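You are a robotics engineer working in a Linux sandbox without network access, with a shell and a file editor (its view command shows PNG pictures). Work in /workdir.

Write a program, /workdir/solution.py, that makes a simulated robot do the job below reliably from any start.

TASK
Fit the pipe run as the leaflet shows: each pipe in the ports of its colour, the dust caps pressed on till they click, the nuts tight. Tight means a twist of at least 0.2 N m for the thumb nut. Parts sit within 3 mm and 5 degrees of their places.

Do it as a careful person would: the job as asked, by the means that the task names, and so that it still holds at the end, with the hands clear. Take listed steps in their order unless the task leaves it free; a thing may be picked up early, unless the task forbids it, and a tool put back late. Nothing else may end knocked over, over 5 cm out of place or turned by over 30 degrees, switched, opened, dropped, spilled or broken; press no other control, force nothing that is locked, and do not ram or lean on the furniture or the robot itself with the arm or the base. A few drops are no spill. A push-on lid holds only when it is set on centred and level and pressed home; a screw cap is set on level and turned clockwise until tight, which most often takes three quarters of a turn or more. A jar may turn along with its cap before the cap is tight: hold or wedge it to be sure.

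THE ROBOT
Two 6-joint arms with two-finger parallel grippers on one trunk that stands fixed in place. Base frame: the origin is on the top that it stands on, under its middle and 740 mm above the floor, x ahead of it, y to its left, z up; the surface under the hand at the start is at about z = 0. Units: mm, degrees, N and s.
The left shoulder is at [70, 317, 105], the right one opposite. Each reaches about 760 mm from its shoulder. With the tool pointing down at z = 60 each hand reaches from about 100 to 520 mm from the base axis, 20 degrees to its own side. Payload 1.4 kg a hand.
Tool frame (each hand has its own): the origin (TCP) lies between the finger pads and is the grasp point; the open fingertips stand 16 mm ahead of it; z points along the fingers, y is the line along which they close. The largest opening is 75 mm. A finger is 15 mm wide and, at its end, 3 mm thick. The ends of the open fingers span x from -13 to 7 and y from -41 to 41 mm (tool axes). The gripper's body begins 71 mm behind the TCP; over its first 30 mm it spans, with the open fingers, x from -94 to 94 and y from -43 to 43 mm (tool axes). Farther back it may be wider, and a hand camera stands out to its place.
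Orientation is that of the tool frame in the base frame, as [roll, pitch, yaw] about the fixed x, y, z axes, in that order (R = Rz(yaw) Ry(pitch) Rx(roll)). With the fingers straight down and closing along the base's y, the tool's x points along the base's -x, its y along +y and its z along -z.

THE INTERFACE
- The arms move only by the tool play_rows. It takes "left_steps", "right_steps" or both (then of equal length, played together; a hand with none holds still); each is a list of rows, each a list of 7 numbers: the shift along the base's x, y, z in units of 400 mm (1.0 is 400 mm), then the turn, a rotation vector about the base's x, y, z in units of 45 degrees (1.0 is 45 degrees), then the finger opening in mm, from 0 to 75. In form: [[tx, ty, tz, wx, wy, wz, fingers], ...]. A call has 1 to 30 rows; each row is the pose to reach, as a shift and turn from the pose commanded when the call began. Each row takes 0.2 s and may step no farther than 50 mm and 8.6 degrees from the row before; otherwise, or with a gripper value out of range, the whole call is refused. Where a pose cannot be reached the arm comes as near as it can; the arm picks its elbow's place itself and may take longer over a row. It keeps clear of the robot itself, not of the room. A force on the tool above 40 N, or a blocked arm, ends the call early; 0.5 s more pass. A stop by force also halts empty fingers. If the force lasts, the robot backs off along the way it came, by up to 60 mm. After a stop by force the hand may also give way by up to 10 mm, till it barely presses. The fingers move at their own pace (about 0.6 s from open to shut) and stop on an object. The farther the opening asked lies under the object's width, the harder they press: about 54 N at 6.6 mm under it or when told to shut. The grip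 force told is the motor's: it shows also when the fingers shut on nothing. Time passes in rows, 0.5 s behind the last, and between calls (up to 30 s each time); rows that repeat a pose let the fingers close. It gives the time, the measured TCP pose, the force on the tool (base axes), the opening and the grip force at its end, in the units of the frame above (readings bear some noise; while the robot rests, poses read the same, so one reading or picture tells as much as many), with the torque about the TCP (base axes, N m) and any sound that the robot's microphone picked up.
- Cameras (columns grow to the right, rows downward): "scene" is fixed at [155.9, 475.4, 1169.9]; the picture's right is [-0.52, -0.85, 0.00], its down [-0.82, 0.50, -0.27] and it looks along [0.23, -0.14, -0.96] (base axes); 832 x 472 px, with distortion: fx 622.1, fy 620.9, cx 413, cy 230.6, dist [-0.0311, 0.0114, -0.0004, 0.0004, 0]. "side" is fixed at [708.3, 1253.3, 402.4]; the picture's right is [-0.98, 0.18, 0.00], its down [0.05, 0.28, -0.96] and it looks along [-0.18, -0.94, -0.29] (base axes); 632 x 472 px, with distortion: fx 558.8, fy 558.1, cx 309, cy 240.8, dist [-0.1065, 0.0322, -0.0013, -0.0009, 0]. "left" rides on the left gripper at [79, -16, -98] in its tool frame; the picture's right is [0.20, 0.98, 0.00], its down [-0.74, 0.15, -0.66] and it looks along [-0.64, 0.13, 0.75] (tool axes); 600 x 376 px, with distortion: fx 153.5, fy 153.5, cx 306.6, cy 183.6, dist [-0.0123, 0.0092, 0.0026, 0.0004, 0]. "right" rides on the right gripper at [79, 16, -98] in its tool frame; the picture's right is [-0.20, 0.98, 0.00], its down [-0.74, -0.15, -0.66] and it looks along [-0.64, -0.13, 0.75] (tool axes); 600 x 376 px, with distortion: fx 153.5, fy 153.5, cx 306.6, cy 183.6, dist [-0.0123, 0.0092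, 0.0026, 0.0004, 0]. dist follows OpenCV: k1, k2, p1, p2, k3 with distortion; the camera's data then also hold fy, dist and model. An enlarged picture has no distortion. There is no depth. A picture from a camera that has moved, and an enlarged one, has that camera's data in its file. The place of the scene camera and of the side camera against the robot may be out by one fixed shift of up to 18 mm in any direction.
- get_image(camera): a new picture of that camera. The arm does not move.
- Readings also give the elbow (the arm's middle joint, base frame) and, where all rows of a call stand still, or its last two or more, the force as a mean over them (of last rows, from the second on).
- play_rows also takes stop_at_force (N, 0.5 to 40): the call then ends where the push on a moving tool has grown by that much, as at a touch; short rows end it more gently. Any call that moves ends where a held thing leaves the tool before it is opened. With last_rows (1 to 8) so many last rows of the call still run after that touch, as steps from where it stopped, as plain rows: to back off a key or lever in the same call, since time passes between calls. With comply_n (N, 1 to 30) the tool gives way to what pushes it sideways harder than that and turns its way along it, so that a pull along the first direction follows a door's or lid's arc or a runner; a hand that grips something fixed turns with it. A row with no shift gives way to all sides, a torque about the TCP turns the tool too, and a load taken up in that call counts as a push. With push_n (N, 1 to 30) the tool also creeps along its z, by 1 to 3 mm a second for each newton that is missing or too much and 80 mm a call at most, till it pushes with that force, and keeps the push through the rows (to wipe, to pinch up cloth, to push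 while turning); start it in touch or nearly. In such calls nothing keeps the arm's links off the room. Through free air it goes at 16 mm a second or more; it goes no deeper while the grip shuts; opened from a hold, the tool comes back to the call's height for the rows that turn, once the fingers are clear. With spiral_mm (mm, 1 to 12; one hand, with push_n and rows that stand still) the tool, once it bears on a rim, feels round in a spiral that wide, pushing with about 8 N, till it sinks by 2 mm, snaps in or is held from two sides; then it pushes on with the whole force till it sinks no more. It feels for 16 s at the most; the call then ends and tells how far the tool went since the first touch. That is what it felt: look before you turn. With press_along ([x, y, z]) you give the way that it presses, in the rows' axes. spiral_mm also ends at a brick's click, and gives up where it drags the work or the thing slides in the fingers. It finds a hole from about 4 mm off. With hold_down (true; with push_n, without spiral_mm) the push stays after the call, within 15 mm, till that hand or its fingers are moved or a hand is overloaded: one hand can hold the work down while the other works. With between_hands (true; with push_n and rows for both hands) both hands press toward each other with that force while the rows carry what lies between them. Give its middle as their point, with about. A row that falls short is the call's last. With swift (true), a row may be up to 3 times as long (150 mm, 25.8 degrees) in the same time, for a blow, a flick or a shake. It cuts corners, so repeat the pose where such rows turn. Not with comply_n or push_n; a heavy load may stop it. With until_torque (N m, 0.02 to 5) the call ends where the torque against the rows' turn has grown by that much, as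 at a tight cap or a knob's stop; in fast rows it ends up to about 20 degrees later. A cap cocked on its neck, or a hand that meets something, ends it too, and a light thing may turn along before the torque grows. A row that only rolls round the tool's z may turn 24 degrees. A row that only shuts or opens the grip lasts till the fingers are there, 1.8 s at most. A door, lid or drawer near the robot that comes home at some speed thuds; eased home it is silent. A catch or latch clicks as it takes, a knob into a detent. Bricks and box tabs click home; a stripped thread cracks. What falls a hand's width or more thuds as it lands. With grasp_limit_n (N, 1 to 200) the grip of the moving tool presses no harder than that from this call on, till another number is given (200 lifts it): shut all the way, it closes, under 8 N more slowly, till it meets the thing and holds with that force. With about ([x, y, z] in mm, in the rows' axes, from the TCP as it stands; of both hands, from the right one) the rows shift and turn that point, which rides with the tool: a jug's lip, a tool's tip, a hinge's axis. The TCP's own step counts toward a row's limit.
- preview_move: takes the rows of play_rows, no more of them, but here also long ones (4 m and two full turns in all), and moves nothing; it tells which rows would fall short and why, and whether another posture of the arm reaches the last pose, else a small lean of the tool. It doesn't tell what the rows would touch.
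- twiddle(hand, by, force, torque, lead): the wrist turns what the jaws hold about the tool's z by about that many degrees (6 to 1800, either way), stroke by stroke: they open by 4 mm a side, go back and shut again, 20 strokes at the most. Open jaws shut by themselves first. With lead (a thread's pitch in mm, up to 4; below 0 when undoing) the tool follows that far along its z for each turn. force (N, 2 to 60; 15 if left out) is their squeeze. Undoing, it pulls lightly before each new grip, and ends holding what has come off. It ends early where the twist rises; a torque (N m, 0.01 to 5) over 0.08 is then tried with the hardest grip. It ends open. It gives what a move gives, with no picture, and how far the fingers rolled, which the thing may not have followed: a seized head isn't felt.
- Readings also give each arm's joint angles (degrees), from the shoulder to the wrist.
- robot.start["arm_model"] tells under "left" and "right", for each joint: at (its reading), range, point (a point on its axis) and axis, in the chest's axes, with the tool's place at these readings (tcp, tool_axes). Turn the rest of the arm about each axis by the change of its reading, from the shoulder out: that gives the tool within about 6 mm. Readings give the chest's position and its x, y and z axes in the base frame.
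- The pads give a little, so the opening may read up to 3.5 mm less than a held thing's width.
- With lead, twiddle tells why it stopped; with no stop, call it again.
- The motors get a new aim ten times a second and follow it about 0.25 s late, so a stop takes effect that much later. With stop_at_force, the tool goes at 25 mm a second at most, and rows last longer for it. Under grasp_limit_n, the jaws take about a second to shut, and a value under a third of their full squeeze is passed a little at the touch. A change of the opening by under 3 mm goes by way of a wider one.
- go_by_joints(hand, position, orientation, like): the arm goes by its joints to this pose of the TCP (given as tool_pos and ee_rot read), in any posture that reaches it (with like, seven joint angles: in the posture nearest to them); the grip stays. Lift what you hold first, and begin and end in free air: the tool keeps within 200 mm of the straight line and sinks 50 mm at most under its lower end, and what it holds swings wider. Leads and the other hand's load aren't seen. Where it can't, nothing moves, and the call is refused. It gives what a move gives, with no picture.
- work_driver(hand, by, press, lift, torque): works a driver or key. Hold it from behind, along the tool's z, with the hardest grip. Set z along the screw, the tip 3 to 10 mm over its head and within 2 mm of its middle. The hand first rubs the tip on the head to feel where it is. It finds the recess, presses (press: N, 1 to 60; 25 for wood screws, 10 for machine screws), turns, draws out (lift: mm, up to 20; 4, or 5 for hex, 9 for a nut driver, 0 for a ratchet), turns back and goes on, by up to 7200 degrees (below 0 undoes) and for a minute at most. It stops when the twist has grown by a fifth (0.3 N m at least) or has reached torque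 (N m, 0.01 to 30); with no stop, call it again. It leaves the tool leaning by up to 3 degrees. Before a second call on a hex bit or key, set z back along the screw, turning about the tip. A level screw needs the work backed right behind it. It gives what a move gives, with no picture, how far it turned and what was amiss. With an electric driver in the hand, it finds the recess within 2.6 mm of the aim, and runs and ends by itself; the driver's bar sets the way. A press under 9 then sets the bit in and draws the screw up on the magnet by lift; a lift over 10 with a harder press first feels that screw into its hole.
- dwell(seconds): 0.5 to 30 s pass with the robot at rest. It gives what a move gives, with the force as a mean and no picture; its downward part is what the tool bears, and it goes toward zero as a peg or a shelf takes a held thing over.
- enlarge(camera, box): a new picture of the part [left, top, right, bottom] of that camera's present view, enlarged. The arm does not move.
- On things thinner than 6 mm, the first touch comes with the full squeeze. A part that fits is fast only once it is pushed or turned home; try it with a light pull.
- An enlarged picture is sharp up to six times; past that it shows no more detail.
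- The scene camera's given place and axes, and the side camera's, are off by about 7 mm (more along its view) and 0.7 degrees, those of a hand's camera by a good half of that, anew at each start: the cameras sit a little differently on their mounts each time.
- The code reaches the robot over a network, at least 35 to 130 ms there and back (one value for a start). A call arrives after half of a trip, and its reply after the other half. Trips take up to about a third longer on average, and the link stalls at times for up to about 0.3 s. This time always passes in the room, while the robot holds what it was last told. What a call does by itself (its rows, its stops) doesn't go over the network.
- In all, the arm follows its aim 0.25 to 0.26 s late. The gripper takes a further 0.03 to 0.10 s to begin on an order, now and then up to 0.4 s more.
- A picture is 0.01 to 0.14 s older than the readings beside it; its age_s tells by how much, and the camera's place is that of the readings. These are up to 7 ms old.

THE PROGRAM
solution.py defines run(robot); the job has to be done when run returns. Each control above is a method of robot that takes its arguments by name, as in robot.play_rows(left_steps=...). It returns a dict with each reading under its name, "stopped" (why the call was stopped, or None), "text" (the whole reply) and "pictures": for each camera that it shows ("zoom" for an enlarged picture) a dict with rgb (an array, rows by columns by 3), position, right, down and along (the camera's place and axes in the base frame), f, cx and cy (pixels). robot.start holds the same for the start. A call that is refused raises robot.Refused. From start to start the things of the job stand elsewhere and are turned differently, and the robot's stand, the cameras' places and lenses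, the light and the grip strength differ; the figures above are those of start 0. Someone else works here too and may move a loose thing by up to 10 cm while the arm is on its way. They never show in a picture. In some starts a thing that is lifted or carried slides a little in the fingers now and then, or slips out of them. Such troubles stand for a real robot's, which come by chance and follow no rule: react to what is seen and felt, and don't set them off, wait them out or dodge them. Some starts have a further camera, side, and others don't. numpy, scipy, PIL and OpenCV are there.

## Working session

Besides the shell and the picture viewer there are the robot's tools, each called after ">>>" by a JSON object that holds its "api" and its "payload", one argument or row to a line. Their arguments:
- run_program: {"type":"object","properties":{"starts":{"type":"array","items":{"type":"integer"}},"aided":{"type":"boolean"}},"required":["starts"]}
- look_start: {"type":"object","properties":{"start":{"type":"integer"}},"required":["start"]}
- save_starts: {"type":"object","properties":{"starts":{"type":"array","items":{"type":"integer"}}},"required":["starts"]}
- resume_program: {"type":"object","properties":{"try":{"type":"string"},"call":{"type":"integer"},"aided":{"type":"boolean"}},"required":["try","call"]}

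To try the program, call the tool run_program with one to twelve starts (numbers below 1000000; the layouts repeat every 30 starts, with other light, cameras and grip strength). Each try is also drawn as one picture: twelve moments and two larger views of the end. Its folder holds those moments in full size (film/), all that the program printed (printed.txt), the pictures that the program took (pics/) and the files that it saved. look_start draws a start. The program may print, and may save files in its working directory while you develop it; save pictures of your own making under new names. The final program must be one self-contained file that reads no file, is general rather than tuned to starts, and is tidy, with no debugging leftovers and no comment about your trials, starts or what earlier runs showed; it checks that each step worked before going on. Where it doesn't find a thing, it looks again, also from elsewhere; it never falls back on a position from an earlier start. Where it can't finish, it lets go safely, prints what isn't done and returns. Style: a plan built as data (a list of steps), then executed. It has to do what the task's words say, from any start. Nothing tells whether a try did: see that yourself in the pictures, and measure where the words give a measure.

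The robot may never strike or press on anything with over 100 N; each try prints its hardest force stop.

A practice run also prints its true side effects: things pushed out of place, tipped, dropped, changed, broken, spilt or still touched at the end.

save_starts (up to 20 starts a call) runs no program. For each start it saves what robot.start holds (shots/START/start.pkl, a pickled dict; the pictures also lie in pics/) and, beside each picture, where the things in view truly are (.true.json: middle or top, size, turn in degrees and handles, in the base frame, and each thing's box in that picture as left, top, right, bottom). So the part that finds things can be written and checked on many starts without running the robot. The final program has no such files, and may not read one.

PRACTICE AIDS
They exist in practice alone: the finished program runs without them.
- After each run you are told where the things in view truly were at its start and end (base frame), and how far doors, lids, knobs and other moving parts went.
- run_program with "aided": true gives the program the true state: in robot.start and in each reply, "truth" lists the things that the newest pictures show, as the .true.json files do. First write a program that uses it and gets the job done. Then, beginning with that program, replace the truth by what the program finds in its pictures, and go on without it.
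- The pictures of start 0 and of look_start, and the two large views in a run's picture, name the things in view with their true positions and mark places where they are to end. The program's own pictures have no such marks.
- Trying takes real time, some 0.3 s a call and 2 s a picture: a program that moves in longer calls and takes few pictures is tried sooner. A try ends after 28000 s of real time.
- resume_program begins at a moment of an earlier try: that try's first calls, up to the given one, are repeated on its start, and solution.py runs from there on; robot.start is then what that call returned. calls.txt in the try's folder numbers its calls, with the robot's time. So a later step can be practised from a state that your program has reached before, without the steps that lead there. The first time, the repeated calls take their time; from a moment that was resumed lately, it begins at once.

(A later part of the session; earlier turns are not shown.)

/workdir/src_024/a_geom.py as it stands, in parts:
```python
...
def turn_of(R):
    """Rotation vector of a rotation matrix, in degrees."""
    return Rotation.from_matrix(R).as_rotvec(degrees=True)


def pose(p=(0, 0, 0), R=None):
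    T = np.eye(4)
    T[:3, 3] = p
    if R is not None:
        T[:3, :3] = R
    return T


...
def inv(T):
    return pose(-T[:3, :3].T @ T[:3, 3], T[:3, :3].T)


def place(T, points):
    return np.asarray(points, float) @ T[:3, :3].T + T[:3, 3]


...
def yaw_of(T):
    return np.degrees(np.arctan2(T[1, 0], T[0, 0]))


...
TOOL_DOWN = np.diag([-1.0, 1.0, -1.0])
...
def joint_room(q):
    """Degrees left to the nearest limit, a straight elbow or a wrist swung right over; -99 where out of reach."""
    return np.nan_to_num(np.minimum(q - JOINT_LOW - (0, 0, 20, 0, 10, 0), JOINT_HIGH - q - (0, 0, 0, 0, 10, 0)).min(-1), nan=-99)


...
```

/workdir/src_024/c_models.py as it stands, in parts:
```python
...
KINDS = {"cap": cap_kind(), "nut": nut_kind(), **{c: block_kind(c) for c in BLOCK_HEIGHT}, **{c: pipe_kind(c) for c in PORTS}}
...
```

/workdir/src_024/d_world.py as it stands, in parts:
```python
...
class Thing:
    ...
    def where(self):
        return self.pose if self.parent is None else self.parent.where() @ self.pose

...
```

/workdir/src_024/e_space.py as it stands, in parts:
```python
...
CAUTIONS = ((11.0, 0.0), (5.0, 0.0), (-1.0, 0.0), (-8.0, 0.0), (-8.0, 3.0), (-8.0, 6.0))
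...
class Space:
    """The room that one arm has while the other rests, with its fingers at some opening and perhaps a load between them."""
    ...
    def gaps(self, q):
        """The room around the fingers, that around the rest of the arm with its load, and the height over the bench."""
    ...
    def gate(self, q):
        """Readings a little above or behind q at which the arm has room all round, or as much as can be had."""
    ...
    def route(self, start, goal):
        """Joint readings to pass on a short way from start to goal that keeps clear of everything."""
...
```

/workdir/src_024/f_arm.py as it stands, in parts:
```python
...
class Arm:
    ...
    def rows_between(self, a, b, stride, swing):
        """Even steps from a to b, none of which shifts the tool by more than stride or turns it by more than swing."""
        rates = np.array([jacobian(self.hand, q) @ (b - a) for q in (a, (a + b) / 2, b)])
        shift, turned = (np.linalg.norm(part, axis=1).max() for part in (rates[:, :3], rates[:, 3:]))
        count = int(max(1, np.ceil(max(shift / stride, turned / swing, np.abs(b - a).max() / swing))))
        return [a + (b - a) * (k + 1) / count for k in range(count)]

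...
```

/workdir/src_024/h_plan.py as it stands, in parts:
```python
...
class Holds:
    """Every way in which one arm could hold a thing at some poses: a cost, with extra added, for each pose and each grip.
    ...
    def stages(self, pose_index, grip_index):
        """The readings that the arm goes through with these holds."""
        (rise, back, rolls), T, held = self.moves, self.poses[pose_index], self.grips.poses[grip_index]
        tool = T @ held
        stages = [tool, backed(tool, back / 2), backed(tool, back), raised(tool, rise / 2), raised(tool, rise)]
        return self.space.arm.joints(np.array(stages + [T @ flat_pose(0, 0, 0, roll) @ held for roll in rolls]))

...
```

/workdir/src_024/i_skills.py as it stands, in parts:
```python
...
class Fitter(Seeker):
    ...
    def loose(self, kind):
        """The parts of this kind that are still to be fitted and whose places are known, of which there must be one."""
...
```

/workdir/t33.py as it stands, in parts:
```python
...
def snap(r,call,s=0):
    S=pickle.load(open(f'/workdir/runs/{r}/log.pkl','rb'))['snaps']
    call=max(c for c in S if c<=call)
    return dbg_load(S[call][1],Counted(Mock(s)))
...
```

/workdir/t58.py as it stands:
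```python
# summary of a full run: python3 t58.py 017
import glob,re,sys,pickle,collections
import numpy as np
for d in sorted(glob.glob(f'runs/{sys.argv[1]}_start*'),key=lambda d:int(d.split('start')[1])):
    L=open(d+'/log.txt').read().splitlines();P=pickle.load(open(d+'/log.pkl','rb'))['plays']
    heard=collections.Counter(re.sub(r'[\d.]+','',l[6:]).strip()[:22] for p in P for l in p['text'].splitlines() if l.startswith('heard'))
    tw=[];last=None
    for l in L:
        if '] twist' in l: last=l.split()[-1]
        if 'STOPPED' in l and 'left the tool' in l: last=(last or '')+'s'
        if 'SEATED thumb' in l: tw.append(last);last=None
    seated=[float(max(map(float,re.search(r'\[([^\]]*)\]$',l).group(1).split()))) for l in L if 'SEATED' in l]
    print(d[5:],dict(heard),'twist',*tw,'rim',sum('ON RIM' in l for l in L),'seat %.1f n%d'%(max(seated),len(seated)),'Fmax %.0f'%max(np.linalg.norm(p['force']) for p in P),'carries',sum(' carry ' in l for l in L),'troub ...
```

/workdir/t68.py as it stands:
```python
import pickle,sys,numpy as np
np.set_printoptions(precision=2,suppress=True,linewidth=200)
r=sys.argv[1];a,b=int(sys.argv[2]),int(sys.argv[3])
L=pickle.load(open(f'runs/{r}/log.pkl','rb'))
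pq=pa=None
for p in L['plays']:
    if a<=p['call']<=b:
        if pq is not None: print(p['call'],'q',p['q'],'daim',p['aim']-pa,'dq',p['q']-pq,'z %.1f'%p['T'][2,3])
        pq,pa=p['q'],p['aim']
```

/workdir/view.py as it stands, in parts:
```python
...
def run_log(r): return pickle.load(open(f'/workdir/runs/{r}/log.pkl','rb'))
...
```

```bash
cd /workdir && python3 t58.py 024 | cut -c1-160; echo == 91; grep -nE "TROUBLE|plan thumb|carry thumb|SEATED thumb|STOPPED" runs/024_start91/log.txt | tail -42 | cut -c1-200; echo == 102; tail -32 runs/024_start102/log.txt | cut -c1-220
```

```text
024_start91 {'snap': 4} twist 0.51 0.53 0.52 rim 3 seat 2.6 n19 Fmax 20 carries 24 troubles 6
024_start92 {'snap': 4} twist 0.58 0.54 0.52 0.51 rim 1 seat 1.1 n19 Fmax 14 carries 20 troubles 0
024_start97 {'snap': 4} twist 0.50 0.51 0.51 0.53 rim 5 seat 1.3 n19 Fmax 17 carries 20 troubles 1
024_start101 {'snap': 4} twist 0.53 0.56 0.57 0.54 rim 9 seat 0.8 n19 Fmax 15 carries 21 troubles 1
024_start102 {'snap': 4} twist 0.55 rim 1 seat 1.4 n18 Fmax 24 carries 18 troubles 4
024_start106 {'snap': 4} twist 0.53 0.51 0.53 0.55 rim 0 seat 1.4 n19 Fmax 15 carries 21 troubles 0
024_start108 {'snap': 4} twist 0.51 0.54 0.53 0.51 rim 0 seat 1.1 n19 Fmax 16 carries 22 troubles 0
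024_start120 {'snap': 4} twist 0.54 0.57 0.50 0.51 rim 1 seat 1.6 n19 Fmax 16 carries 27 troubles 5
024_start150 {'snap': 4} twist 0.53 0.51 0.57 0.57 0.52 rim 1 seat 5.7 n26 Fmax 21 carries 31 troubles 6
024_start153 {'snap': 4} twist 0.56 0.51 0.52 0.55 rim 3 seat 1.2 n19 Fmax 15 carries 20 troubles 0
024_start159 {'snap': 4} twist 0.50 0.54 0.48 0.53 rim 0 seat 2.7 n20 Fmax 26 carries 20 troubles 1
024_start160 {'snap': 4} twist 0.51 0.56 0.51 0.55 rim 1 seat 2.6 n21 Fmax 25 carries 22 troubles 2
== 91
681:[789 1054s] TROUBLE Trouble the cream block sits badly in the fingers
706:[848 1168s] TROUBLE Lost the cream block is not where it was
755:[923 1306s] plan thumb nut 0 direct left 6.00 first None
756:[923 1306s] carry thumb nut left 0 [  0. -16.   0.] [-2.48  0.   22.31] from [ 388. -100.    0.] to [357. 321.  98.] tilt 0.12
822:[1030 1568s] SEATED thumb nut [-0.2]
824:[1030 1568s] plan thumb nut 0 direct left 6.65 first None
825:[1030 1568s] carry thumb nut left 0 [0. 8. 0.] [ 1.25  0.   21.46] from [ 59. -60.   0.] to [356. 231.  98.] tilt 0.11
891:[1136 1824s] SEATED thumb nut [-0.85]
893:[1136 1824s] plan thumb nut 0 direct left inf first (thumb nut right 1.51)
894:[1136 1824s] carry thumb nut right 0 [0. 0. 0.] [ 0.  0. 21.] from [ 384. -227.    0.] to [120.  56.   0.] tilt 0.00
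910:[1163 1872s] plan thumb nut 0 direct left 2.63 first None
911:[1163 1872s] carry thumb nut left 0 [ 0. -8.  0.] [-1.25  0.   21.82] from [119.  56.   0.] to [245. 321.  98.] tilt 0.08
972:[1268 2139s] SEATED thumb nut [0.33]
974:[1268 2139s] plan thumb nut 0 direct left 11.16 first None
975:[1268 2139s] carry thumb nut left 0 [  0. -32.   0.] [-4.77  0.   22.28] from [562. -13.   0.] to [244. 231.  98.] tilt 0.08
977:[1273 2151s] TROUBLE Lost the thumb nut is not where it was
1048:[1588 2892s] plan thumb nut 0 direct left inf first None
1049:[1588 2892s] plan thumb nut 1 direct left inf first None
1050:[1588 2892s] plan thumb nut 2 direct left inf first None
1051:[1588 2892s] plan thumb nut 3 direct left inf first None
1052:[1588 2892s] plan thumb nut 4 direct left inf first None
1053:[1588 2892s] plan thumb nut 5 direct left inf first None
1054:[1588 2892s] TROUBLE Trouble no way found to bring the thumb nut to its place
1067:[1627 3017s] plan thumb nut 0 direct left inf first None
1068:[1627 3017s] plan thumb nut 1 direct left inf first None
1069:[1627 3017s] plan thumb nut 2 direct left inf first None
1070:[1627 3017s] plan thumb nut 3 direct left inf first None
1071:[1627 3017s] plan thumb nut 4 direct left inf first None
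1072:[1627 3017s] plan thumb nut 5 direct left inf first None
1073:[1627 3017s] TROUBLE Trouble no way found to bring the thumb nut to its place
1082:[1658 3124s] plan thumb nut 0 direct left inf first None
1083:[1658 3124s] plan thumb nut 1 direct left inf first None
1084:[1658 3124s] plan thumb nut 2 direct left inf first None
1085:[1658 3124s] plan thumb nut 3 direct left inf first None
1086:[1658 3124s] plan thumb nut 4 direct left inf first None
1087:[1658 3124s] plan thumb nut 5 direct left inf first None
1088:[1658 3124s] TROUBLE Trouble no way found to bring the thumb nut to its place
== 102
[1002 1481s] hold across 0.31 sup 0.74 [ 0.94 -0.04 -0.12 -0.   -0.46 -0.  ] 
[1002 1481s] correct r thumb nut pic [1002] ok sup 0.74 n 101 moved [ 0.3  0.  -0.  -0.  -0.2 -0. ] at [ 274. -270.   27.]
[1002 1481s] off plan [-0.39  0.04 -0.06  0.02 -0.31 -0.01] room [32.84 22.72] gap [  4.26  25.   102.31]
[1007 1488s] hold across 0.50 sup 0.79 [ 0.68 -0.1   0.22  0.08 -0.08 -0.  ] 
[1007 1488s] correct r thumb nut pic [1007] ok sup 0.78 n 106 moved [ 0.2 -0.  -0.1  0.1 -0.  -0. ] at [357. 129. 121.]
[1008 1488s] correct r base plate pic [1008] ok sup 0.58 n 116 moved [ 1.9  0.7 -0.8 -0.2 -0.3  0.1] at [303. 173.  -1.]
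[1010 1490s] hold across 0.17 sup 0.78 [-0.02 -0.13 -0.12  0.06  0.07 -0.  ] 
[1010 1490s] correct r thumb nut pic [1010] ok sup 0.78 n 106 moved [ 0.2 -0.  -0.1  0.  -0.  -0. ] at [357. 130. 109.]
[1011 1490s] correct r base plate pic [1011] ok sup 0.67 n 93 moved [-0.6 -1.2  0.4 -0.3 -0.   0.1] at [301. 175.   1.]
[1012 1492s] step 11.50 miss [ 2.44 -0.72 10.92] lag [-0.28 -0.89  0.18 -0.53 -0.39  0.67] F [5.5 6.8 3.1] push -5.70
[1013 1493s] step 11.50 miss [ 2.4  -0.64 11.12] lag [-0.28 -1.27  0.22  1.13 -0.56 -0.54] F [5.  7.  3.7] push -6.76
[1014 1494s] step 11.50 miss [-0.09 -0.03 10.01] lag [-0.28 -1.39  0.13  1.19 -0.51 -0.41] F [ 1.2  2.4 -1.3] push -7.11
[1015 1495s] step 8.01 miss [-0.11 -0.09  9.7 ] lag [-0.28  1.04  0.13  0.48 -0.38 -0.35] F [3.5 3.6 4.8] push -0.37
[1016 1497s] step 7.70 miss [ 0.36 -0.28  7.35] lag [-0.28  0.9   0.28  0.47 -0.38 -0.53] F [-6.8 -8.4 -4. ] push -0.75
[1017 1498s] step 5.35 miss [ 0.4  -0.22  6.92] lag [-0.28  0.98  0.43  0.58 -0.38 -0.55] F [-4.1 -6.2  0.2] push -0.53
[1018 1499s] step 4.92 miss [0.15 0.   6.35] lag [-0.28  1.19  0.33  0.7  -0.38 -0.45] F [2.8 3.1 6.1] push 0.05
[1019 1500s] step 4.35 miss [ 0.45 -0.08  6.88] lag [-0.28  1.41  0.42  0.48 -0.38 -0.37] F [ 0.1 -0.9  3.6] push 0.66
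[1020 1502s] step 4.88 miss [ 0.49 -0.1   6.75] lag [-0.28  1.5   0.61  0.57 -0.38 -0.37] F [-7.9 -8.7 -3.4] push 0.91
[1021 1503s] step 4.75 miss [ 0.28 -0.03  6.78] lag [-0.28  1.7   0.5   0.6  -0.38 -0.37] F [-2.4 -2.7  3.1] push 1.46
[1022 1504s] step 4.78 miss [ 0.3  -0.04  6.73] lag [-0.28  1.9   0.47  0.67 -0.38 -0.37] F [1.2 1.4 6.1] push 2.02
[1023 1505s] step 4.73 miss [ 0.45 -0.1   6.15] lag [-0.28  1.94  0.66  0.62 -0.38 -0.37] F [-7.4 -9.3 -1.4] push 2.13
[1024 1506s] step 4.15 miss [ 0.36 -0.07  6.14] lag [-0.28  2.01  0.72  0.5  -0.38 -0.37] F [-7.7 -9.   0.1] push 2.33
[1025 1508s] step 4.14 miss [ 0.53 -0.11  6.43] lag [-0.28  2.23  0.51  0.59 -0.38 -0.37] F [-5.2 -6.6  1.5] push 2.92
[1026 1509s] step 4.43 miss [ 0.32 -0.06  6.06] lag [-0.28  2.43  0.4   0.71 -0.38 -0.37] F [-1.6 -2.1  4.3] push 3.48
[1028 1514s] nut pulled 6.80 0.95 [2.3 3.  1.5] ['heard: snap']
[1031 1522s] stroke left 27 [  0.  -0. 160.]
[1032 1524s] TROUBLE nut no free way for the right arm
[1035 1543s] stroke left 27 [  0.  -0. 160.]
[1036 1544s] TROUBLE nut no free way for the right arm
[1039 1562s] stroke left 27 [  0.  -0. 160.]
[1040 1564s] TROUBLE nut no free way for the right arm
[1040 1564s] TROUBLE Trouble the thumb nut does not go down tight
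```

```bash
cd /workdir && sed -n 975,1047p runs/024_start91/log.txt | cut -c1-170 | awk '!/leads thumb nut $/' | head -60; sed -n 1055,1066p runs/024_start91/log.txt | cut -c1-170; python3 t68.py 024_start102 1027 1044 | cut -c1-200; cat t33.py; cat mv.py | head -30
```

```text
[1268 2139s] carry thumb nut left 0 [  0. -32.   0.] [-4.77  0.   22.28] from [562. -13.   0.] to [244. 231.  98.] tilt 0.08
[1273 2151s] correct l thumb nut pic [1273] NO sup 0.13 n 118 moved [-0.7  3.5 -0.4  0.   0.   0. ] at [561.  -9.  -0.]
[1273 2151s] TROUBLE Lost the thumb nut is not where it was
[1279 2162s] leads thumb nut [544. -12.]3.24 [623. -72.]2.98 [670. -96.]2.60 [577. -44.]2.40 [660. -52.]2.36
[1291 2181s] evidence 0.41
[1291 2181s] anyhow 2/0.20/2 -35/0.14/25 -39/0.12/102 -43/0.13/153 -49/0.13/179
[1291 2181s] examine thumb nut [577. -44.   9.] pics [1282, 1285, 1288, 1291] sup 0.20 n 564 mid [561.2 -13.7  13.3] tilt 1.74 yaw -0.00 flat True
[1304 2218s] evidence 0.54
[1304 2218s] anyhow -27/0.13/93 -28/0.15/67 -32/0.12/89 -36/0.11/98 -38/0.11/89
[1304 2218s] examine thumb nut [544. -12.  10.] pics [1295, 1298, 1301, 1304] NONE
[1307 2250s] leads thumb nut [568. -10.]0.98
[1320 2275s] evidence 0.78
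[1320 2275s] anyhow -8/0.17/89 -10/0.15/89 -13/0.12/92 -14/0.14/89 -16/0.13/89
[1320 2275s] examine thumb nut [568. -10.  10.] pics [1311, 1314, 1317, 1320] NONE
[1323 2294s] leads thumb nut [535.  50.]1.27 [563.  53.]0.43
[1335 2316s] evidence 0.72
[1335 2316s] anyhow -7/0.15/102 -14/0.14/82 -16/0.09/101 -16/0.13/83 -19/0.10/102
[1335 2316s] examine thumb nut [535.  50.  11.] pics [1326, 1329, 1332, 1335] NONE
[1347 2356s] evidence 0.01
[1347 2356s] examine thumb nut [563.  53.  10.] pics [1338, 1341, 1344, 1347] NONE
[1350 2360s] leads thumb nut [533.  19.]2.95 [580.  25.]2.51 [625.  36.]2.35 [669.  54.]2.01 [517.  57.]1.56
[1360 2379s] correct l leaflet pic [1360] ok sup 0.76 n 154 moved [77.  -6.7 -2.7  0.5 -3.8  6.5] at [475. 198.   6.]
[1364 2384s] evidence 0.36
[1364 2384s] anyhow 59/0.37/1 50/0.34/1 48/0.34/1 21/0.27/178 14/0.25/178
[1364 2384s] examine thumb nut [580.  25.   8.] pics [1354, 1357, 1361, 1364] sup 0.37 n 349 mid [560.9 -12.5  13.9] tilt 1.04 yaw -0.00 flat True
[1381 2444s] evidence 0.45
[1381 2444s] anyhow 189/0.42/1 187/0.42/1 61/0.27/177 60/0.27/177 -36/0.16/104
[1381 2444s] examine thumb nut [561. -13.  14.] pics [1354, 1357, 1361, 1364, 1371, 1375, 1378, 1381] sup 0.42 n 865 mid [560.  -13.8  14.3] tilt 1.23 yaw -0.01 flat True
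[1384 2480s] correct r base plate pic [1384] ok sup 0.59 n 426 moved [ 2.8  2.3 -1.9 -0.1 -0.2 -0.1] at [303. 272.  -2.]
[1385 2480s] leads thumb nut [570. -13.]0.52
[1389 2484s] leads thumb nut [572. -13.]0.16
[1395 2500s] correct l base plate pic [1395] ok sup 0.69 n 300 moved [ 0.1 -1.  -0.6 -0.2  0.2 -0.2] at [300. 275.  -1.]
[1398 2500s] leads thumb nut [232. 550.]0.27 [232. 513.]0.22
[1410 2520s] evidence 0.07
[1410 2520s] examine thumb nut [232. 550.  27.] pics [1401, 1404, 1407, 1410] NONE
[1422 2543s] evidence 0.10
[1422 2543s] anyhow 25/0.40/40 16/0.42/40 1/0.22/75 0/0.21/145 0/0.21/148
[1422 2543s] examine thumb nut [232. 513.  28.] pics [1413, 1416, 1419, 1422] sup 0.40 n 137 mid [233.4 546.3  10.1] tilt 39.88 yaw 119.93 flat False
[1426 2570s] correct l base plate pic [1426] ok sup 0.69 n 327 moved [ 0.8  0.8  0.2  0.3 -0.2  0.1] at [301. 274.   0.]
[1436 2582s] evidence 0.07
[1436 2582s] examine thumb nut [233. 546.  10.] pics [1413, 1416, 1419, 1422, 1427, 1430, 1433, 1436] NONE
[1443 2591s] leads thumb nut [567. -10.]0.41
[1446 2594s] correct r base plate pic [1446] ok sup 0.70 n 371 moved [-0.1  0.8  0.3  0.1 -0.  -0.1] at [301. 275.   0.]
[1449 2594s] leads thumb nut [567. -11.]0.37
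[1454 2606s] correct l base plate pic [1454] ok sup 0.64 n 424 moved [-0.4 -0.7  0.6 -0.1  0.1 -0.1] at [300. 276.   1.]
[1461 2620s] correct l base plate pic [1461] ok sup 0.63 n 364 moved [-2.5 -0.8  0.3 -0.1  0.1  0.2] at [300. 278.   0.]
[1476 2641s] leads thumb nut [568.  -7.]0.34
[1481 2651s] correct l base plate pic [1481] ok sup 0.72 n 376 moved [ 0.4 -0.9 -0.5 -0.1 -0.  -0.2] at [300. 275.  -1.]
[1493 2668s] leads thumb nut [568. -11.]0.26
[1502 2688s] leads thumb nut [ 26. 375.]0.19
[1514 2708s] evidence 0.13
[1514 2708s] anyhow -16/0.12/67 -30/0.08/113 -32/0.09/93 -32/0.10/90 -38/0.09/87
[1514 2708s] examine thumb nut [ 26. 375.  11.] pics [1505, 1508, 1511, 1514] NONE
[1519 2741s] correct r base plate pic [1519] ok sup 0.64 n 308 moved [ 0.3  0.  -0.7 -0.1 -0.   0. ] at [301. 275.  -1.]
[1530 2756s] leads thumb nut [433. 587.]0.25 [432. 551.]0.21 [432. 515.]0.17
[1533 2763s] correct l base plate pic [1533] ok sup 0.70 n 419 moved [-1.1  1.   0.6  0.2 -0.  -0. ] at [302. 276.   1.]
[1544 2781s] evidence 0.06
[1544 2781s] examine thumb nut [432. 515.  25.] pics [1534, 1537, 1541, 1544] NONE
[1557 2805s] evidence 0.07
[1557 2805s] examine thumb nut [432. 551.  25.] pics [1548, 1551, 1554, 1557] NONE
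[1592 2932s] leads thumb nut 
[1595 2935s] leads thumb nut 
[1598 2941s] correct r base plate pic [1598] ok sup 0.71 n 285 moved [-1.2 -0.4  1.8 -0.   0.1  0.1] at [300. 276.   2.]
[1599 2941s] leads thumb nut [559.  -7.]0.36
[1612 2968s] correct r base plate pic [1612] ok sup 0.62 n 290 moved [-0.5 -0.9 -1.   0.3  0.1  0.2] at [300. 276.  -1.]
[1613 2968s] evidence 0.64
[1613 2968s] anyhow 137/0.49/1 137/0.49/1 129/0.49/0 69/0.32/178 68/0.32/178
[1613 2968s] examine thumb nut [559.  -7.   9.] pics [1603, 1606, 1609, 1613] sup 0.49 n 473 mid [562.2 -11.6  11. ] tilt 0.64 yaw -0.01 flat True
[1623 3013s] correct r base plate pic [1623] ok sup 0.65 n 347 moved [-0.8  0.2  0.3  0.1  0.1 -0.1] at [301. 276.   0.]
[1627 3017s] evidence 0.64
[1627 3017s] anyhow 268/0.47/1 267/0.47/1 257/0.47/0 135/0.32/178 133/0.32/178
[1627 3017s] examine thumb nut [562. -12.  11.] pics [1603, 1606, 1609, 1613, 1617, 1620, 1624, 1627] sup 0.47 n 981 mid [562.1 -11.6  10.9] tilt 0.73 yaw -0.01 flat True
1028 q [ 58.42  53.85  25.88  78.55 -20.52 -47.85] daim [-0.1   3.49 -9.44  5.97  0.01  0.03] dq [ 0.    3.65 -7.39  4.98 -0.41 -1.78] z 128.0
1029 q [ 58.42  54.15  25.22  78.95 -20.52 -47.95] daim [-0.42 -1.37  2.65 -2.05  0.58  0.22] dq [ 0.    0.3  -0.66  0.4   0.   -0.1 ] z 128.3
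1030 q [ 58.42  54.44  24.16  80.04 -20.52 -47.96] daim [0. 0. 0. 0. 0. 0.] dq [ 0.    0.29 -1.06  1.09  0.   -0.01] z 130.0
1031 q [ 59.62  55.55  14.32  86.73 -21.02 -49.15] daim [  1.75   0.98 -12.11   9.45  -1.2   -1.81] dq [ 1.2   1.11 -9.84  6.7  -0.5  -1.19] z 161.8
1032 q [ 89.53  -8.25 105.39  79.94   0.43   0.44] daim [ 29.36 -62.95  91.76  -8.06  22.15  50.18] dq [ 29.91 -63.8   91.07  -6.79  21.45  49.59] z 149.1
1033 q [ 89.53  -8.25 105.36  79.96   0.43   0.44] daim [ 0.   -0.13 -0.13  0.    0.   -0.08] dq [ 0.    0.   -0.03  0.01  0.    0.  ] z 149.2
1034 q [ 89.53  -8.25 105.36  79.96   0.43   0.44] daim [0. 0. 0. 0. 0. 0.] dq [0.   0.01 0.   0.   0.   0.  ] z 149.2
1035 q [89.25 -7.57 98.03 86.27  0.43  0.78] daim [-0.69  1.71 -8.22  7.02  0.    0.84] dq [-0.28  0.68 -7.33  6.31  0.    0.33] z 178.3
1036 q [89.19 -7.37 97.93 86.61  0.43  0.84] daim [0. 0. 0. 0. 0. 0.] dq [-0.06  0.2  -0.1   0.35  0.    0.06] z 178.3
1037 q [89.19 -7.35 97.68 86.61  0.43  0.84] daim [ 0.35 -0.82  0.76 -0.35  0.   -0.44] dq [ 0.    0.02 -0.25  0.    0.    0.  ] z 179.1
1038 q [89.19 -7.35 97.68 86.61  0.43  0.84] daim [0. 0. 0. 0. 0. 0.] dq [0. 0. 0. 0. 0. 0.] z 179.1
1039 q [ 89.19 -11.88  94.14  86.95   0.15   0.74] daim [ 0.   -5.03 -5.01  1.39 -0.77  0.  ] dq [ 0.   -4.53 -3.53  0.34 -0.29 -0.1 ] z 206.3
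1040 q [ 89.19 -11.88  94.11  87.03   0.15   0.74] daim [0. 0. 0. 0. 0. 0.] dq [ 0.    0.   -0.03  0.07  0.    0.  ] z 206.4
1042 q [ 89.19 -11.95  93.8   87.08   0.15   0.74] daim [0. 0. 0. 0. 0. 0.] dq [ 0.   -0.08 -0.32  0.05  0.    0.  ] z 207.9
1043 q [ 90.2   -8.15 104.99  80.39   0.02  -0.53] daim [ 1.28  5.14 13.02 -8.69 -0.24 -1.46] dq [ 1.01  3.8  11.2  -6.69 -0.13 -1.27] z 150.6
from dev import *
from mock import Mock
def snap(r,call,s=0):
    S=pickle.load(open(f'/workdir/runs/{r}/log.pkl','rb'))['snaps']
    call=max(c for c in S if c<=call)
    return dbg_load(S[call][1],Counted(Mock(s)))
if __name__=='__main__':
    job=snap('013_start0',55)
    from t19 import true_base
    print(job.fixture.where()[:3,3],yaw_of(job.fixture.where()),true_base(0)[:3,3],yaw_of(true_base(0)),[a.rest for a in job.arms])
    cap=[p for p in job.parts if p.kind is KINDS['cap']][0]
    for seat in cap_seats():
        P=Planner(job.scene,job.fixture,cap,seat)
        T=job.fixture.where()@seat.pose
        for h in P.ends:
            n0=np.isfinite(h.cost).sum()
            print(T[:3,3],h.space.arm.hand,n0,end=' ')
            if n0:
                G=np.array([min((h.space.gaps(q) for q in h.joints[(slice(None),)+tuple(at)]),key=lambda g:(g+BULK_ALLOWANCE).min()) for at in np.argwhere(np.isfinite(h.cost))])
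                print(G[(G+BULK_ALLOWANCE).min(1).argmax()],end='')
            print()
# python3 mv.py cols scale [raw] run:call ... : overlays for listed (run, picture call) pairs -> v/a.png
from view import *
c,sc=int(sys.argv[1]),float(sys.argv[2]);ims=[];lab=[]
for a in sys.argv[3:]:
    if a=='raw': continue
    r,calls=a.split(':');N=run_log(r)['notes']
    for call in map(int,calls.split(',')):
        n=[n for n in N if call in n['pics']]
        if n: ims.append(overlay(r,n[-1],n[-1]['pics'].index(call),'raw' in sys.argv,max(1,sc)));lab.append(f"{r[9:]}:{call} {n[-1]['support']:.2f}")
        else: ims.append(cv2.resize(run_pic(r,call).rgb[...,::-1],None,fx=max(1,sc),fy=max(1,sc)));lab.append(f"{r[9:]}:{call}")
mont(ims,'/workdir/v/a.png',c,min(sc,1),lab)
```

```bash
cd /workdir && for s in 120 150 160; do echo == $s; grep -E "TROUBLE" runs/024_start$s/log.txt | cut -c1-150; done; grep -E "SEATED" runs/024_start150/log.txt | cut -c1-70 | tr '\n' ';'; sed -n 1,119p src/g_seek.py
```

```text
== 120
[219 286s] TROUBLE Trouble the left arm was stopped: it came too near the robot itself
[257 400s] TROUBLE Trouble the left arm was stopped: it came too near the robot itself
[298 506s] TROUBLE viewpoint : {why}")
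[777 1172s] TROUBLE Lost the green pipe is not where it was
[927 1450s] TROUBLE Trouble the fingers do not get to the green pipe
== 150
[115 131s] TROUBLE Lost the dust cap is not where it was
[254 382s] TROUBLE Trouble the left arm was stopped: it came too near the robot itself
[381 588s] TROUBLE Slipped the left arm was stopped: stopped in row 2 (left hand): the held thing left the tool; the commanded pose is now the measure
[548 885s] TROUBLE Slipped the left arm was stopped: stopped in row 14 (left hand): the held thing left the tool; the commanded pose is now the measur
[791 1255s] TROUBLE Trouble the blue pipe does not go home
[1133 1714s] TROUBLE Lost the green pipe is not where it was
== 160
[529 736s] TROUBLE Slipped the left arm was stopped: stopped in row 7 (left hand): the held thing left the tool; the commanded pose is now the measure
[619 880s] TROUBLE Lost the brown block is not where it was
[108 117s] SEATED dust cap [0.48];[204 295s] SEATED dust cap [0.52];[246 364s] SEATED dust cap [-1.64];[325 517s] SEATED dust cap [-1.16];[366 568s] SEATED black block [-0.67 -0.16];[507 824s] SEATED black block [-1.2  -0.57];[679 1113s] SEATED yellow pipe [0.3  0.06];[747 1205s] SEATED blue pipe [ 2.64 -0.05];[759 1218s] SEATED blue pipe [ 2.49 -0.27];[773 1234s] SEATED blue pipe [3.02 0.01];[787 1250s] SEATED blue pipe [ 3.22 -0.09];[889 1405s] SEATED blue pipe [ 2.17 -0.24];[902 1420s] SEATED blue pipe [ 2.56 -0.1 ];[916 1436s] SEATED blue pipe [ 2.18 -0.04];[964 1492s] SEATED red pipe [ 0.12 -1.36];[1004 1539s] SEATED brown block [-0.12 -0.29];[1045 1587s] SEATED brown block [-0.27 -0.2 ];[1127 1702s] SEATED purple pipe [ 0.06 -0.03];[1435 2172s] SEATED green pipe [-0.61  0.08];[1476 2221s] SEATED cream block [ 0.48 -0.04];[1513 2264s] SEATED cream block [0.99 0.04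];[1582 2383s] SEATED thumb nut [5.69];[1671 2608s] SEATED thumb nut [0.2];[1799 2901s] SEATED thumb nut [-0.84];[1936 3192s] SEATED thumb nut [0.59];[2057 3464s] SEATED thumb nut [0.91];

# ---------------------------------------------------------------- finding a part that may lie anywhere and any way up

VOXEL = 4.0
ROUND_TURNS = [turn((0, 0, yaw)) @ turn((0, tilt, 0))
               for tilt, step in ((0, 360), (45, 60), (90, 30), (135, 60), (180, 360)) for yaw in range(0, 360, step)]


class Trace(View):
    """A view with, for every other pixel, how far it shows a kind's colour where nothing known accounts for that."""

    def __init__(self, picture, camera, others, screens, gain, kind):
        super().__init__(picture, camera, others)
        self.kind, self.eye, (columns, rows) = kind, camera[:3, 3], picture.size // 2
        rays = picture.rays(2.0 * np.stack(np.meshgrid(np.arange(columns), np.arange(rows)), -1) + 0.5)
        depth, expected = cast(others, self.eye, unit(rays) @ camera[:3, :3].T)
        depth, rgb = np.minimum(depth, 2000), cv2.resize(picture.rgb, (columns, rows), interpolation=cv2.INTER_AREA) * gain
        self.points = self.eye + (depth[:, None] - 12) * unit(rays) @ camera[:3, :3].T
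        self.areas = (2 * depth / picture.focal[0]) ** 2 / np.linalg.norm(rays, axis=1) ** 3
        margin = np.ones((1 + 2 * int(np.ceil(2.0 / np.sqrt(np.median(self.areas)))),) * 2)
        free = cv2.resize(picture.uncovered(camera, screens), (columns, rows), interpolation=cv2.INTER_NEAREST)
        shown, telling = 0.0, 0.0
        for colour in np.outer(kind.shades, kind.colour):
            usable = cv2.erode(free * (np.nan_to_num(likeness(expected, colour), nan=1.0) < 0.1).reshape(rows, columns), margin)
            shown, telling = np.maximum(shown, usable * likeness(rgb, colour)), np.maximum(telling, usable)
        self.layers = np.dstack([shown, telling, depth.reshape(rows, columns)]).astype(np.float32)

    def leads(self):
        """The middles of the patches of colour that are large enough."""
        index = np.nonzero(self.layers[..., 0].ravel() > 0.5)[0]
        stride = 1 + len(index) // 1200
        points, areas = self.points[index[::stride]], self.areas[index[::stride]] * stride
        apart = np.linalg.norm(points[:, None, :2] - points[:, :2], axis=-1)
        near, found = apart < self.kind.high[0] + 10, []
        while len(found) < 6 and (near @ areas).max(initial=0) > 0.15 * self.kind.area:
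            patch = near[(near @ areas).argmax()] * areas
            found.append((patch @ points / patch.sum(), patch.sum() / self.kind.area))
            areas = areas * (patch == 0)
        return found

    def votes(self, points):
        """How far the colour shows at each of the points, and whether this view can tell."""
        uv = (self.picture.pixels(place(inv(self.camera), points)) - 0.5) / 2
        shown, telling, depth = np.moveaxis(sample(self.layers, uv), -1, 0)
        telling = (telling > 0.9) & (depth > np.linalg.norm(points - self.eye, axis=-1))
        return shown * telling, telling


def rough_poses(traces, kind, at, radius):
    """Poses, turned every way that is still open, that put a part where the views agree on its colour."""
    ticks = np.arange(-radius, radius, VOXEL)
    grid = np.stack(np.meshgrid(at[0] + ticks, at[1] + ticks, np.arange(2.0, 135.0, VOXEL), indexing="ij"), -1)
    shown, telling = np.sum([trace.votes(grid.reshape(len(ticks), -1, 3)) for trace in traces], 0)
    evidence = ndimage.gaussian_filter(((shown / np.maximum(telling, 2)) ** 2).reshape(grid.shape[:3]), 1.3 if kind.round else 0.9)
    dbg("evidence", evidence.max())  #dbg
    if evidence.max() < 0.08:
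        return []
    if kind.round:
        middle, turns = grid.reshape(-1, 3)[evidence.argmax()], ROUND_TURNS
    else:
        likely = grid[evidence > 0.4 * evidence.max()]
        first, second = likely[np.random.default_rng(0).integers(len(likely), size=(2, 500))]
        axes = unit(second - first + 1e-3)
        middles = first[:, None] + axes[:, None] * np.arange(-kind.high[0], kind.high[0], 3.0)[:, None]

        def mean_at(places):
            points = middles[:, :, None] + axes[:, None, None] * np.unique(places)[:, None]
            return ndimage.map_coordinates(evidence, np.moveaxis(points - grid[0, 0, 0], -1, 0) / VOXEL, order=1).mean(-1)
        score = mean_at(kind.inner[:, 0]) - 0.8 * mean_at(kind.outer[np.abs(kind.outer[:, 1]) < 10, 0])
        line, step = np.unravel_index(score.argmax(), score.shape)
        middle, side = middles[line, step], unit(np.cross(UP, axes[line]) + 1e-6)
        turns = [np.c_[axes[line], side, np.cross(axes[line], side)] @ turn((roll, 0, 0)) for roll in range(0, 360, 30)]
    poses = [pose(middle - R @ kind.middle, R) for R in turns]
    return [T for T in poses if kind.lowest(T) > -14]


def aligned(views, solids, T):
    """The views, with each camera moved by the few millimetres that bring its picture onto a body at this pose."""
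    slack = spread_of(1.2, 1.2, 1.2, 0.1, 0.3, 0.3)
    return [View(view.picture, T @ inv(fit_body([view], solids, T, slack, tries=1).pose) @ view.camera, view.others) for view in views]


def clearances(kind, T, supports):
    """Points all over a part at this pose, and how far each is from the bench or the nearest of these obstacles."""
    points = place(T, kind.rim)
    return points, np.minimum(points[:, 2], supports.distances(points).min(0))


def landings(kind, T, supports):
    """The pose, and where it ends when lowered onto the next thing or onto the bench, as far as these differ."""
    low = T
    for _ in range(6):
        low = raised(low, -max(0.0, clearances(kind, low, supports)[1].min() + 1.5))
    return list({round(kind.lowest(each) / 8): each for each in (T, low, kind.grounded(T))}.values())


def is_steady(kind, T, supports):
    """Whether a part at this pose rests on something with its centre over it. Only an upright part can sit over a pin."""
    points, gaps = clearances(kind, T, supports)
    borne = ((points[gaps < 4] - points.mean(0))[:, :2] @ ring(1.0).T).max(0, initial=-9).min() > -1
    return borne and (gaps.min() > -6 or tilt_of(T) < 10)


def spread_about_middle(kind):
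    """How far a rough pose may be out."""
    about_middle = carry_over(pose(kind.middle))
    return about_middle @ (spread_of(3.5, 3.5, 3.5, 10, 10, 0.01) if kind.round else spread_of(7, 3, 3, 10, 2, 2)) @ about_middle.T


def fit_pipe(traces, kind, poses):
    """Fits a pipe's bar, and then finds from its legs alone how it is rolled about that."""
    bar = fit_body(traces, kind.solids[BAR], poses[0], spread_of(6, 2.5, 2.5, 0.01, 2, 2)).pose
    views = aligned(traces, kind.solids[BAR], bar)
    bar = fit_body(views, kind.solids[BAR], bar, spread_about_middle(kind), start=bar).pose
    poses = [bar @ pose(R=turn((roll + np.degrees(np.arctan2(-bar[2, 1], bar[2, 2])), 0, 0))) for roll in range(0, 360, 3)]
    legs = [(fit_details(views, kind.solids[LEGS], kind.solids, T), T) for T in poses if kind.lowest(T) > -8]
    if not legs:
        return None
```

```bash
cd /workdir && for r in 024_start91 020_start61 019_start31 017_start1; do echo == $r; grep -E " leaflet pic" runs/$r/log.txt | cut -c1-150; grep -E "carry thumb.*from \[ ?5[56]" runs/$r/log.txt | cut -c1-150; done; grep -n "JOINT_LOW *[,=]" src/a_geom.py; grep -n "LEAFLET" src/c_models.py; grep -A3 "def joint_room" src/a_geom.py
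cat > t71.py <<'E'
from t33 import *
job=snap('024_start102',1030,12)
R=[a for a in job.arms if a.hand=='right'][0]
R.q=np.array([59.62,55.55,14.32,86.73,-21.02,-49.15]);R.width=36
sp=Space(job.scene,R,R.width)
print('room',joint_room(R.q),sp.gaps(R.q),'rest',R.rest,sp.gaps(R.rest),sp.gate(R.q))
for q in R.rows_between(R.q,R.rest,22,6)[:6]: print(q,sp.gaps(q),joint_room(q))
try: print(sp.route(sp.gate(R.q),sp.gate(R.rest)))
except Trouble as t: print(t)
E
python3 t71.py; python3 mv.py 3 0.75 024_start91:1273,1360,1613
```

```text
== 024_start91
[1360 2379s] correct l leaflet pic [1360] ok sup 0.76 n 154 moved [77.  -6.7 -2.7  0.5 -3.8  6.5] at [475. 198.   6.]
[1268 2139s] carry thumb nut left 0 [  0. -32.   0.] [-4.77  0.   22.28] from [562. -13.   0.] to [244. 231.  98.] tilt 0.08
== 020_start61
[687 910s] correct l leaflet pic [687] NO sup 0.14 n 71 moved [ 1.1  1.4  3.1  1.   1.6 -2.8] at [484. 274.   7.]
[997 1557s] correct l leaflet pic [997] ok sup 0.65 n 100 moved [ 59.3 -24.  -13.5   0.4  -6.2  10.6] at [454. 216.   6.]
[985 1530s] carry thumb nut left 0 [  0. -32.   0.] [-4.77  0.   22.28] from [562. -12.   0.] to [120. 496.   0.] tilt 0.00
== 019_start31
[199 290s] correct r leaflet pic [199] NO sup 0.27 n 28 moved [ 1.2 -4.8 -2.2 -0.   0.   0. ] at [477. 275.   6.]
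[518 750s] correct r leaflet pic [518] ok sup 0.72 n 85 moved [  1.2 -22.2 -11.6   0.8  -1.9   3. ] at [456. 274.   6.]
[1143 2093s] carry thumb nut right 0 [  0. -40.   0.] [-5.79  0.   21.76] from [561. -12.  -0.] to [243. 231.  98.] tilt 0.04
== 017_start1
[703 914s] correct l leaflet pic [703] ok sup 0.59 n 138 moved [ -4.2 -16.2  -9.9   0.4  -1.9   3.2] at [463. 280.   5.]
[1083 1791s] carry thumb nut right 0 [  0. -40.   0.] [-5.79  0.   21.76] from [561. -12.  -0.] to [244. 231.  98.] tilt 0.12
94:JOINT_LOW = np.array([-148.0, -88.0, 2.0, -88.0, -88.0, -118.0])
306:LEAFLET = Kind("leaflet", [box((-210, 210), (0, 3), (0, 297), RGB["paper"], 1.0), box((-205, 205), (4, 120), (40, 285))])
310:TRAY_PLACE, LEAFLET_PLACE = pose((-315, 35, 0)), pose((0, 182, 5), turn((-30.5, 0, 0)))
def joint_room(q):
    """Degrees left to the nearest limit, a straight elbow or a wrist swung right over; -99 where out of reach."""
    return np.nan_to_num(np.minimum(q - JOINT_LOW - (0, 0, 20, 0, 10, 0), JOINT_HIGH - q - (0, 0, 0, 0, 10, 0)).min(-1), nan=-99)

room -7.68 [ 25.   25.  143.6] rest [-90.  -8. 105.  80.   0.   0.] [ 25.    25.   135.27] [ 59.62  55.55  14.32  86.73 -21.02 -49.15]
[ 57.21  54.52  15.78  86.62 -20.68 -48.36] [ 25.    25.   145.78] -6.217419354838709
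[ 54.79  53.5   17.25  86.51 -20.34 -47.56] [ 25.   25.  147.9] -4.7548387096774185
[ 52.38  52.47  18.71  86.4  -20.   -46.77] [ 25.    25.   149.97] -3.2922580645161297
[ 49.97  51.45  20.17  86.3  -19.66 -45.98] [ 25.    25.   151.83] -1.8296774193548373
[ 47.55  50.42  21.63  86.19 -19.32 -45.19] [ 25.    25.   153.51] -0.36709677419354847
[ 45.14  49.4   23.1   86.08 -18.99 -44.39] [ 25.    25.   155.13] 1.0954838709677404
no free way for the right arm
```

View /workdir/v/a.png

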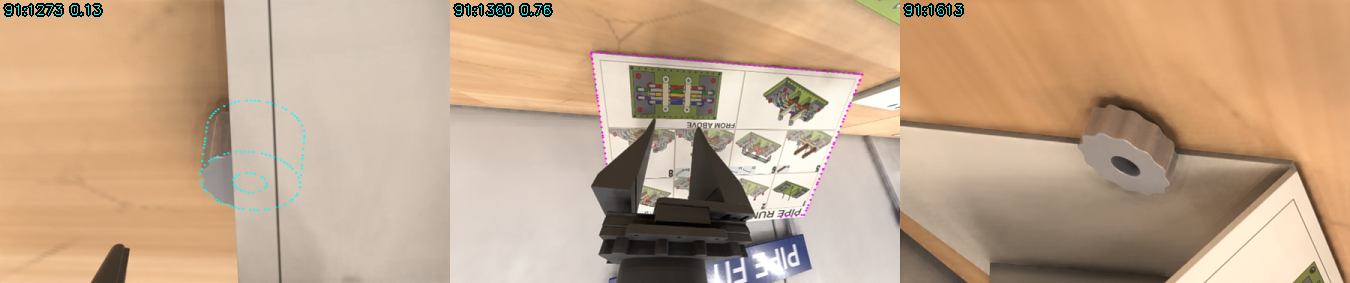

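```bash
cd /workdir && cat > t72.py <<'E'
from t33 import *
from view import run_log
job=snap('024_start91',1268,1)
N=run_log('024_start91')['notes'];n=[n for n in N if 1360 in n['pics']][-1];print(n.keys())
T=n['T'] if 'T' in n else n['pose']
job.leaflet.pose=inv(job.fixture.where())@T
print(job.leaflet.pose[:3,3],turn_of(job.leaflet.pose[:3,:3]))
nut=job.loose(KINDS['nut'])[0];print(nut.where()[:3,3],place(inv(T),nut.where()[:3,3]))
for arm in job.arms:
    sp=Space(job.scene,arm,nut.kind.grips.opening,(nut,),None,CAUTIONS[3])
    h=Holds(sp,nut.kind.grips,nut.where()@nut.kind.turns)
    res=[]
    for at in np.argwhere(np.isfinite(h.cost)):
        G=np.array([sp.gaps(q) for q in h.stages(*at)]).min(0);res.append((min(G[:2]),G,h.cost[tuple(at)],turn_of(nut.kind.grips.poses[at[1]][:3,:3]@TOOL_DOWN),yaw_of(h.poses[at[0]])))
    print(arm.hand,len(res))
    for r in sorted(res,key=lambda r:-r[0])[:5]: print(r[1:])
    for r in sorted(res,key=lambda r:-r[1][1])[:2]: print('  bulk',r[1:])
E
python3 t72.py; for f in runs/02[034]_start*/log.txt; do echo -n "$(echo $f | sed 's/runs.//;s/.log.txt//;s/_start/:/') "; grep -E "leaflet pic.* ok" $f | head -1 | sed 's/.*pic \[\([0-9]*\)\].*sup \([0-9.]*\).*moved \[ *\([-0-9.]*\) *\([-0-9.]*\).*/\1 \2 \3 \4/' | tr '\n' ' '; echo -n "| "; done; python3 - <<'E'
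import cv2,glob
a=cv2.imread(glob.glob('/workdir/shots/1/pics/*scene.png')[0]);b=glob.glob('/workdir/shots/1/pics/*side.png')
print(b)
import numpy as np
ims=[a]+[cv2.imread(x) for x in b]
cv2.imwrite('/workdir/v/a.png',np.hstack(ims))
E
```

```text
dict_keys(['tag', 'call', 'h', 'kind', 'pics', 'camera', 'guess', 'pose', 'seen', 'support', 'count', 'width', 'tool', 'q', 'gain', 'spread', 'others'])
[ 76.97 174.85   6.08] [-29.99  -2.01   7.35]
[561.9  -12.88   0.  ] [219.77  54.62  24.15]
left 37
(array([-14.46,  -7.93,   2.51]), np.float64(5.154611868556352), array([ 0., 40.,  0.]), np.float64(-149.9999838216036))
(array([-21.95, -19.09,   4.5 ]), np.float64(3.6967778696683844), array([  0., -44.,   0.]), np.float64(20.00001617578585))
(array([-21.59, -24.29,   4.5 ]), np.float64(2.335439639780061), array([  0., -44.,   0.]), np.float64(10.000016173178027))
(array([-22.57, -24.93,   4.5 ]), np.float64(2.2784594136511793), array([  0., -44.,   0.]), np.float64(1.6170887459244214e-05))
(array([-21.74, -25.14,   4.5 ]), np.float64(2.3420376631865203), array([  0., -40.,   0.]), np.float64(10.000016173178027))
  bulk (array([-14.46,  -7.93,   2.51]), np.float64(5.154611868556352), array([ 0., 40.,  0.]), np.float64(-149.9999838216036))
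  bulk (array([-21.95, -19.09,   4.5 ]), np.float64(3.6967778696683844), array([  0., -44.,   0.]), np.float64(20.00001617578585))
right 42
(array([-2.34, -7.42,  2.51]), np.float64(3.1197912572435116), array([ 0., 40.,  0.]), np.float64(-89.99998381927072))
(array([-6.56, -8.81,  4.5 ]), np.float64(2.316524974823198), array([  0., -44.,   0.]), np.float64(80.00001618242632))
(array([-9.24, -6.47,  4.5 ]), np.float64(2.253981430215455), array([  0., -44.,   0.]), np.float64(70.00001618332512))
(array([ -7.62, -12.59,   4.5 ]), np.float64(4.75573023894851), array([  0., -40.,   0.]), np.float64(80.00001618242632))
(array([-12.66,  -8.16,   4.5 ]), np.float64(2.197964652682106), array([  0., -44.,   0.]), np.float64(60.00001618331731))
  bulk (array([-9.24, -6.47,  4.5 ]), np.float64(2.253981430215455), array([  0., -44.,   0.]), np.float64(70.00001618332512))
  bulk (array([-2.34, -7.42,  2.51]), np.float64(3.1197912572435116), array([ 0., 40.,  0.]), np.float64(-89.99998381927072))
020:61 997 0.65 59.3 -24. | 020:62 | 020:65 23 0.70 0.4 3. | 020:67 808 0.68 5.1 -0.2 | 020:68 866 0.73 -9.8 0.7 | 020:69 26 0.65 -5.3 6.7 | 020:70 | 020:71 935 0.88 -9.4 -3.7 | 020:72 26 0.74 -0.4 4.3 | 020:77 68 0.61 31.5 -6.6 | 020:79 23 0.77 0.3 3.5 | 020:90 185 0.71 18.1 -6. | 023:100 77 0.75 16.4 10.3 | 023:103 89 0.64 50.1 -28.1 | 023:104 31 0.67 -7.6 9.4 | 023:105 87 0.68 17.1 -6.2 | 023:107 | 023:109 97 0.56 -0. 3.6 | 023:93 | 023:94 30 0.69 -11.6 -11.4 | 023:95 30 0.71 -0.4 3.6 | 023:96 85 0.66 -0.4 4. | 023:98 30 0.67 -14. -1. | 023:99 88 0.68 -4.4 10.1 | 024:101 | 024:102 34 0.71 -0.2 3.9 | 024:106 30 0.68 -0.9 1. | 024:108 80 0.71 -2.6 -2.3 | 024:120 235 0.69 20.8 -1.1 | 024:150 63 0.42 22.4 2. | 024:153 100 0.63 -41.5 7.8 | 024:159 81 0.68 -4.4 10.3 | 024:160 74 0.78 16.5 11.1 |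 024:91 1360 0.76 77. -6.7 | 024:92 | 024:97 1089 0.72 -0.2 5.1 | ['/workdir/shots/1/pics/000_side.png']
```

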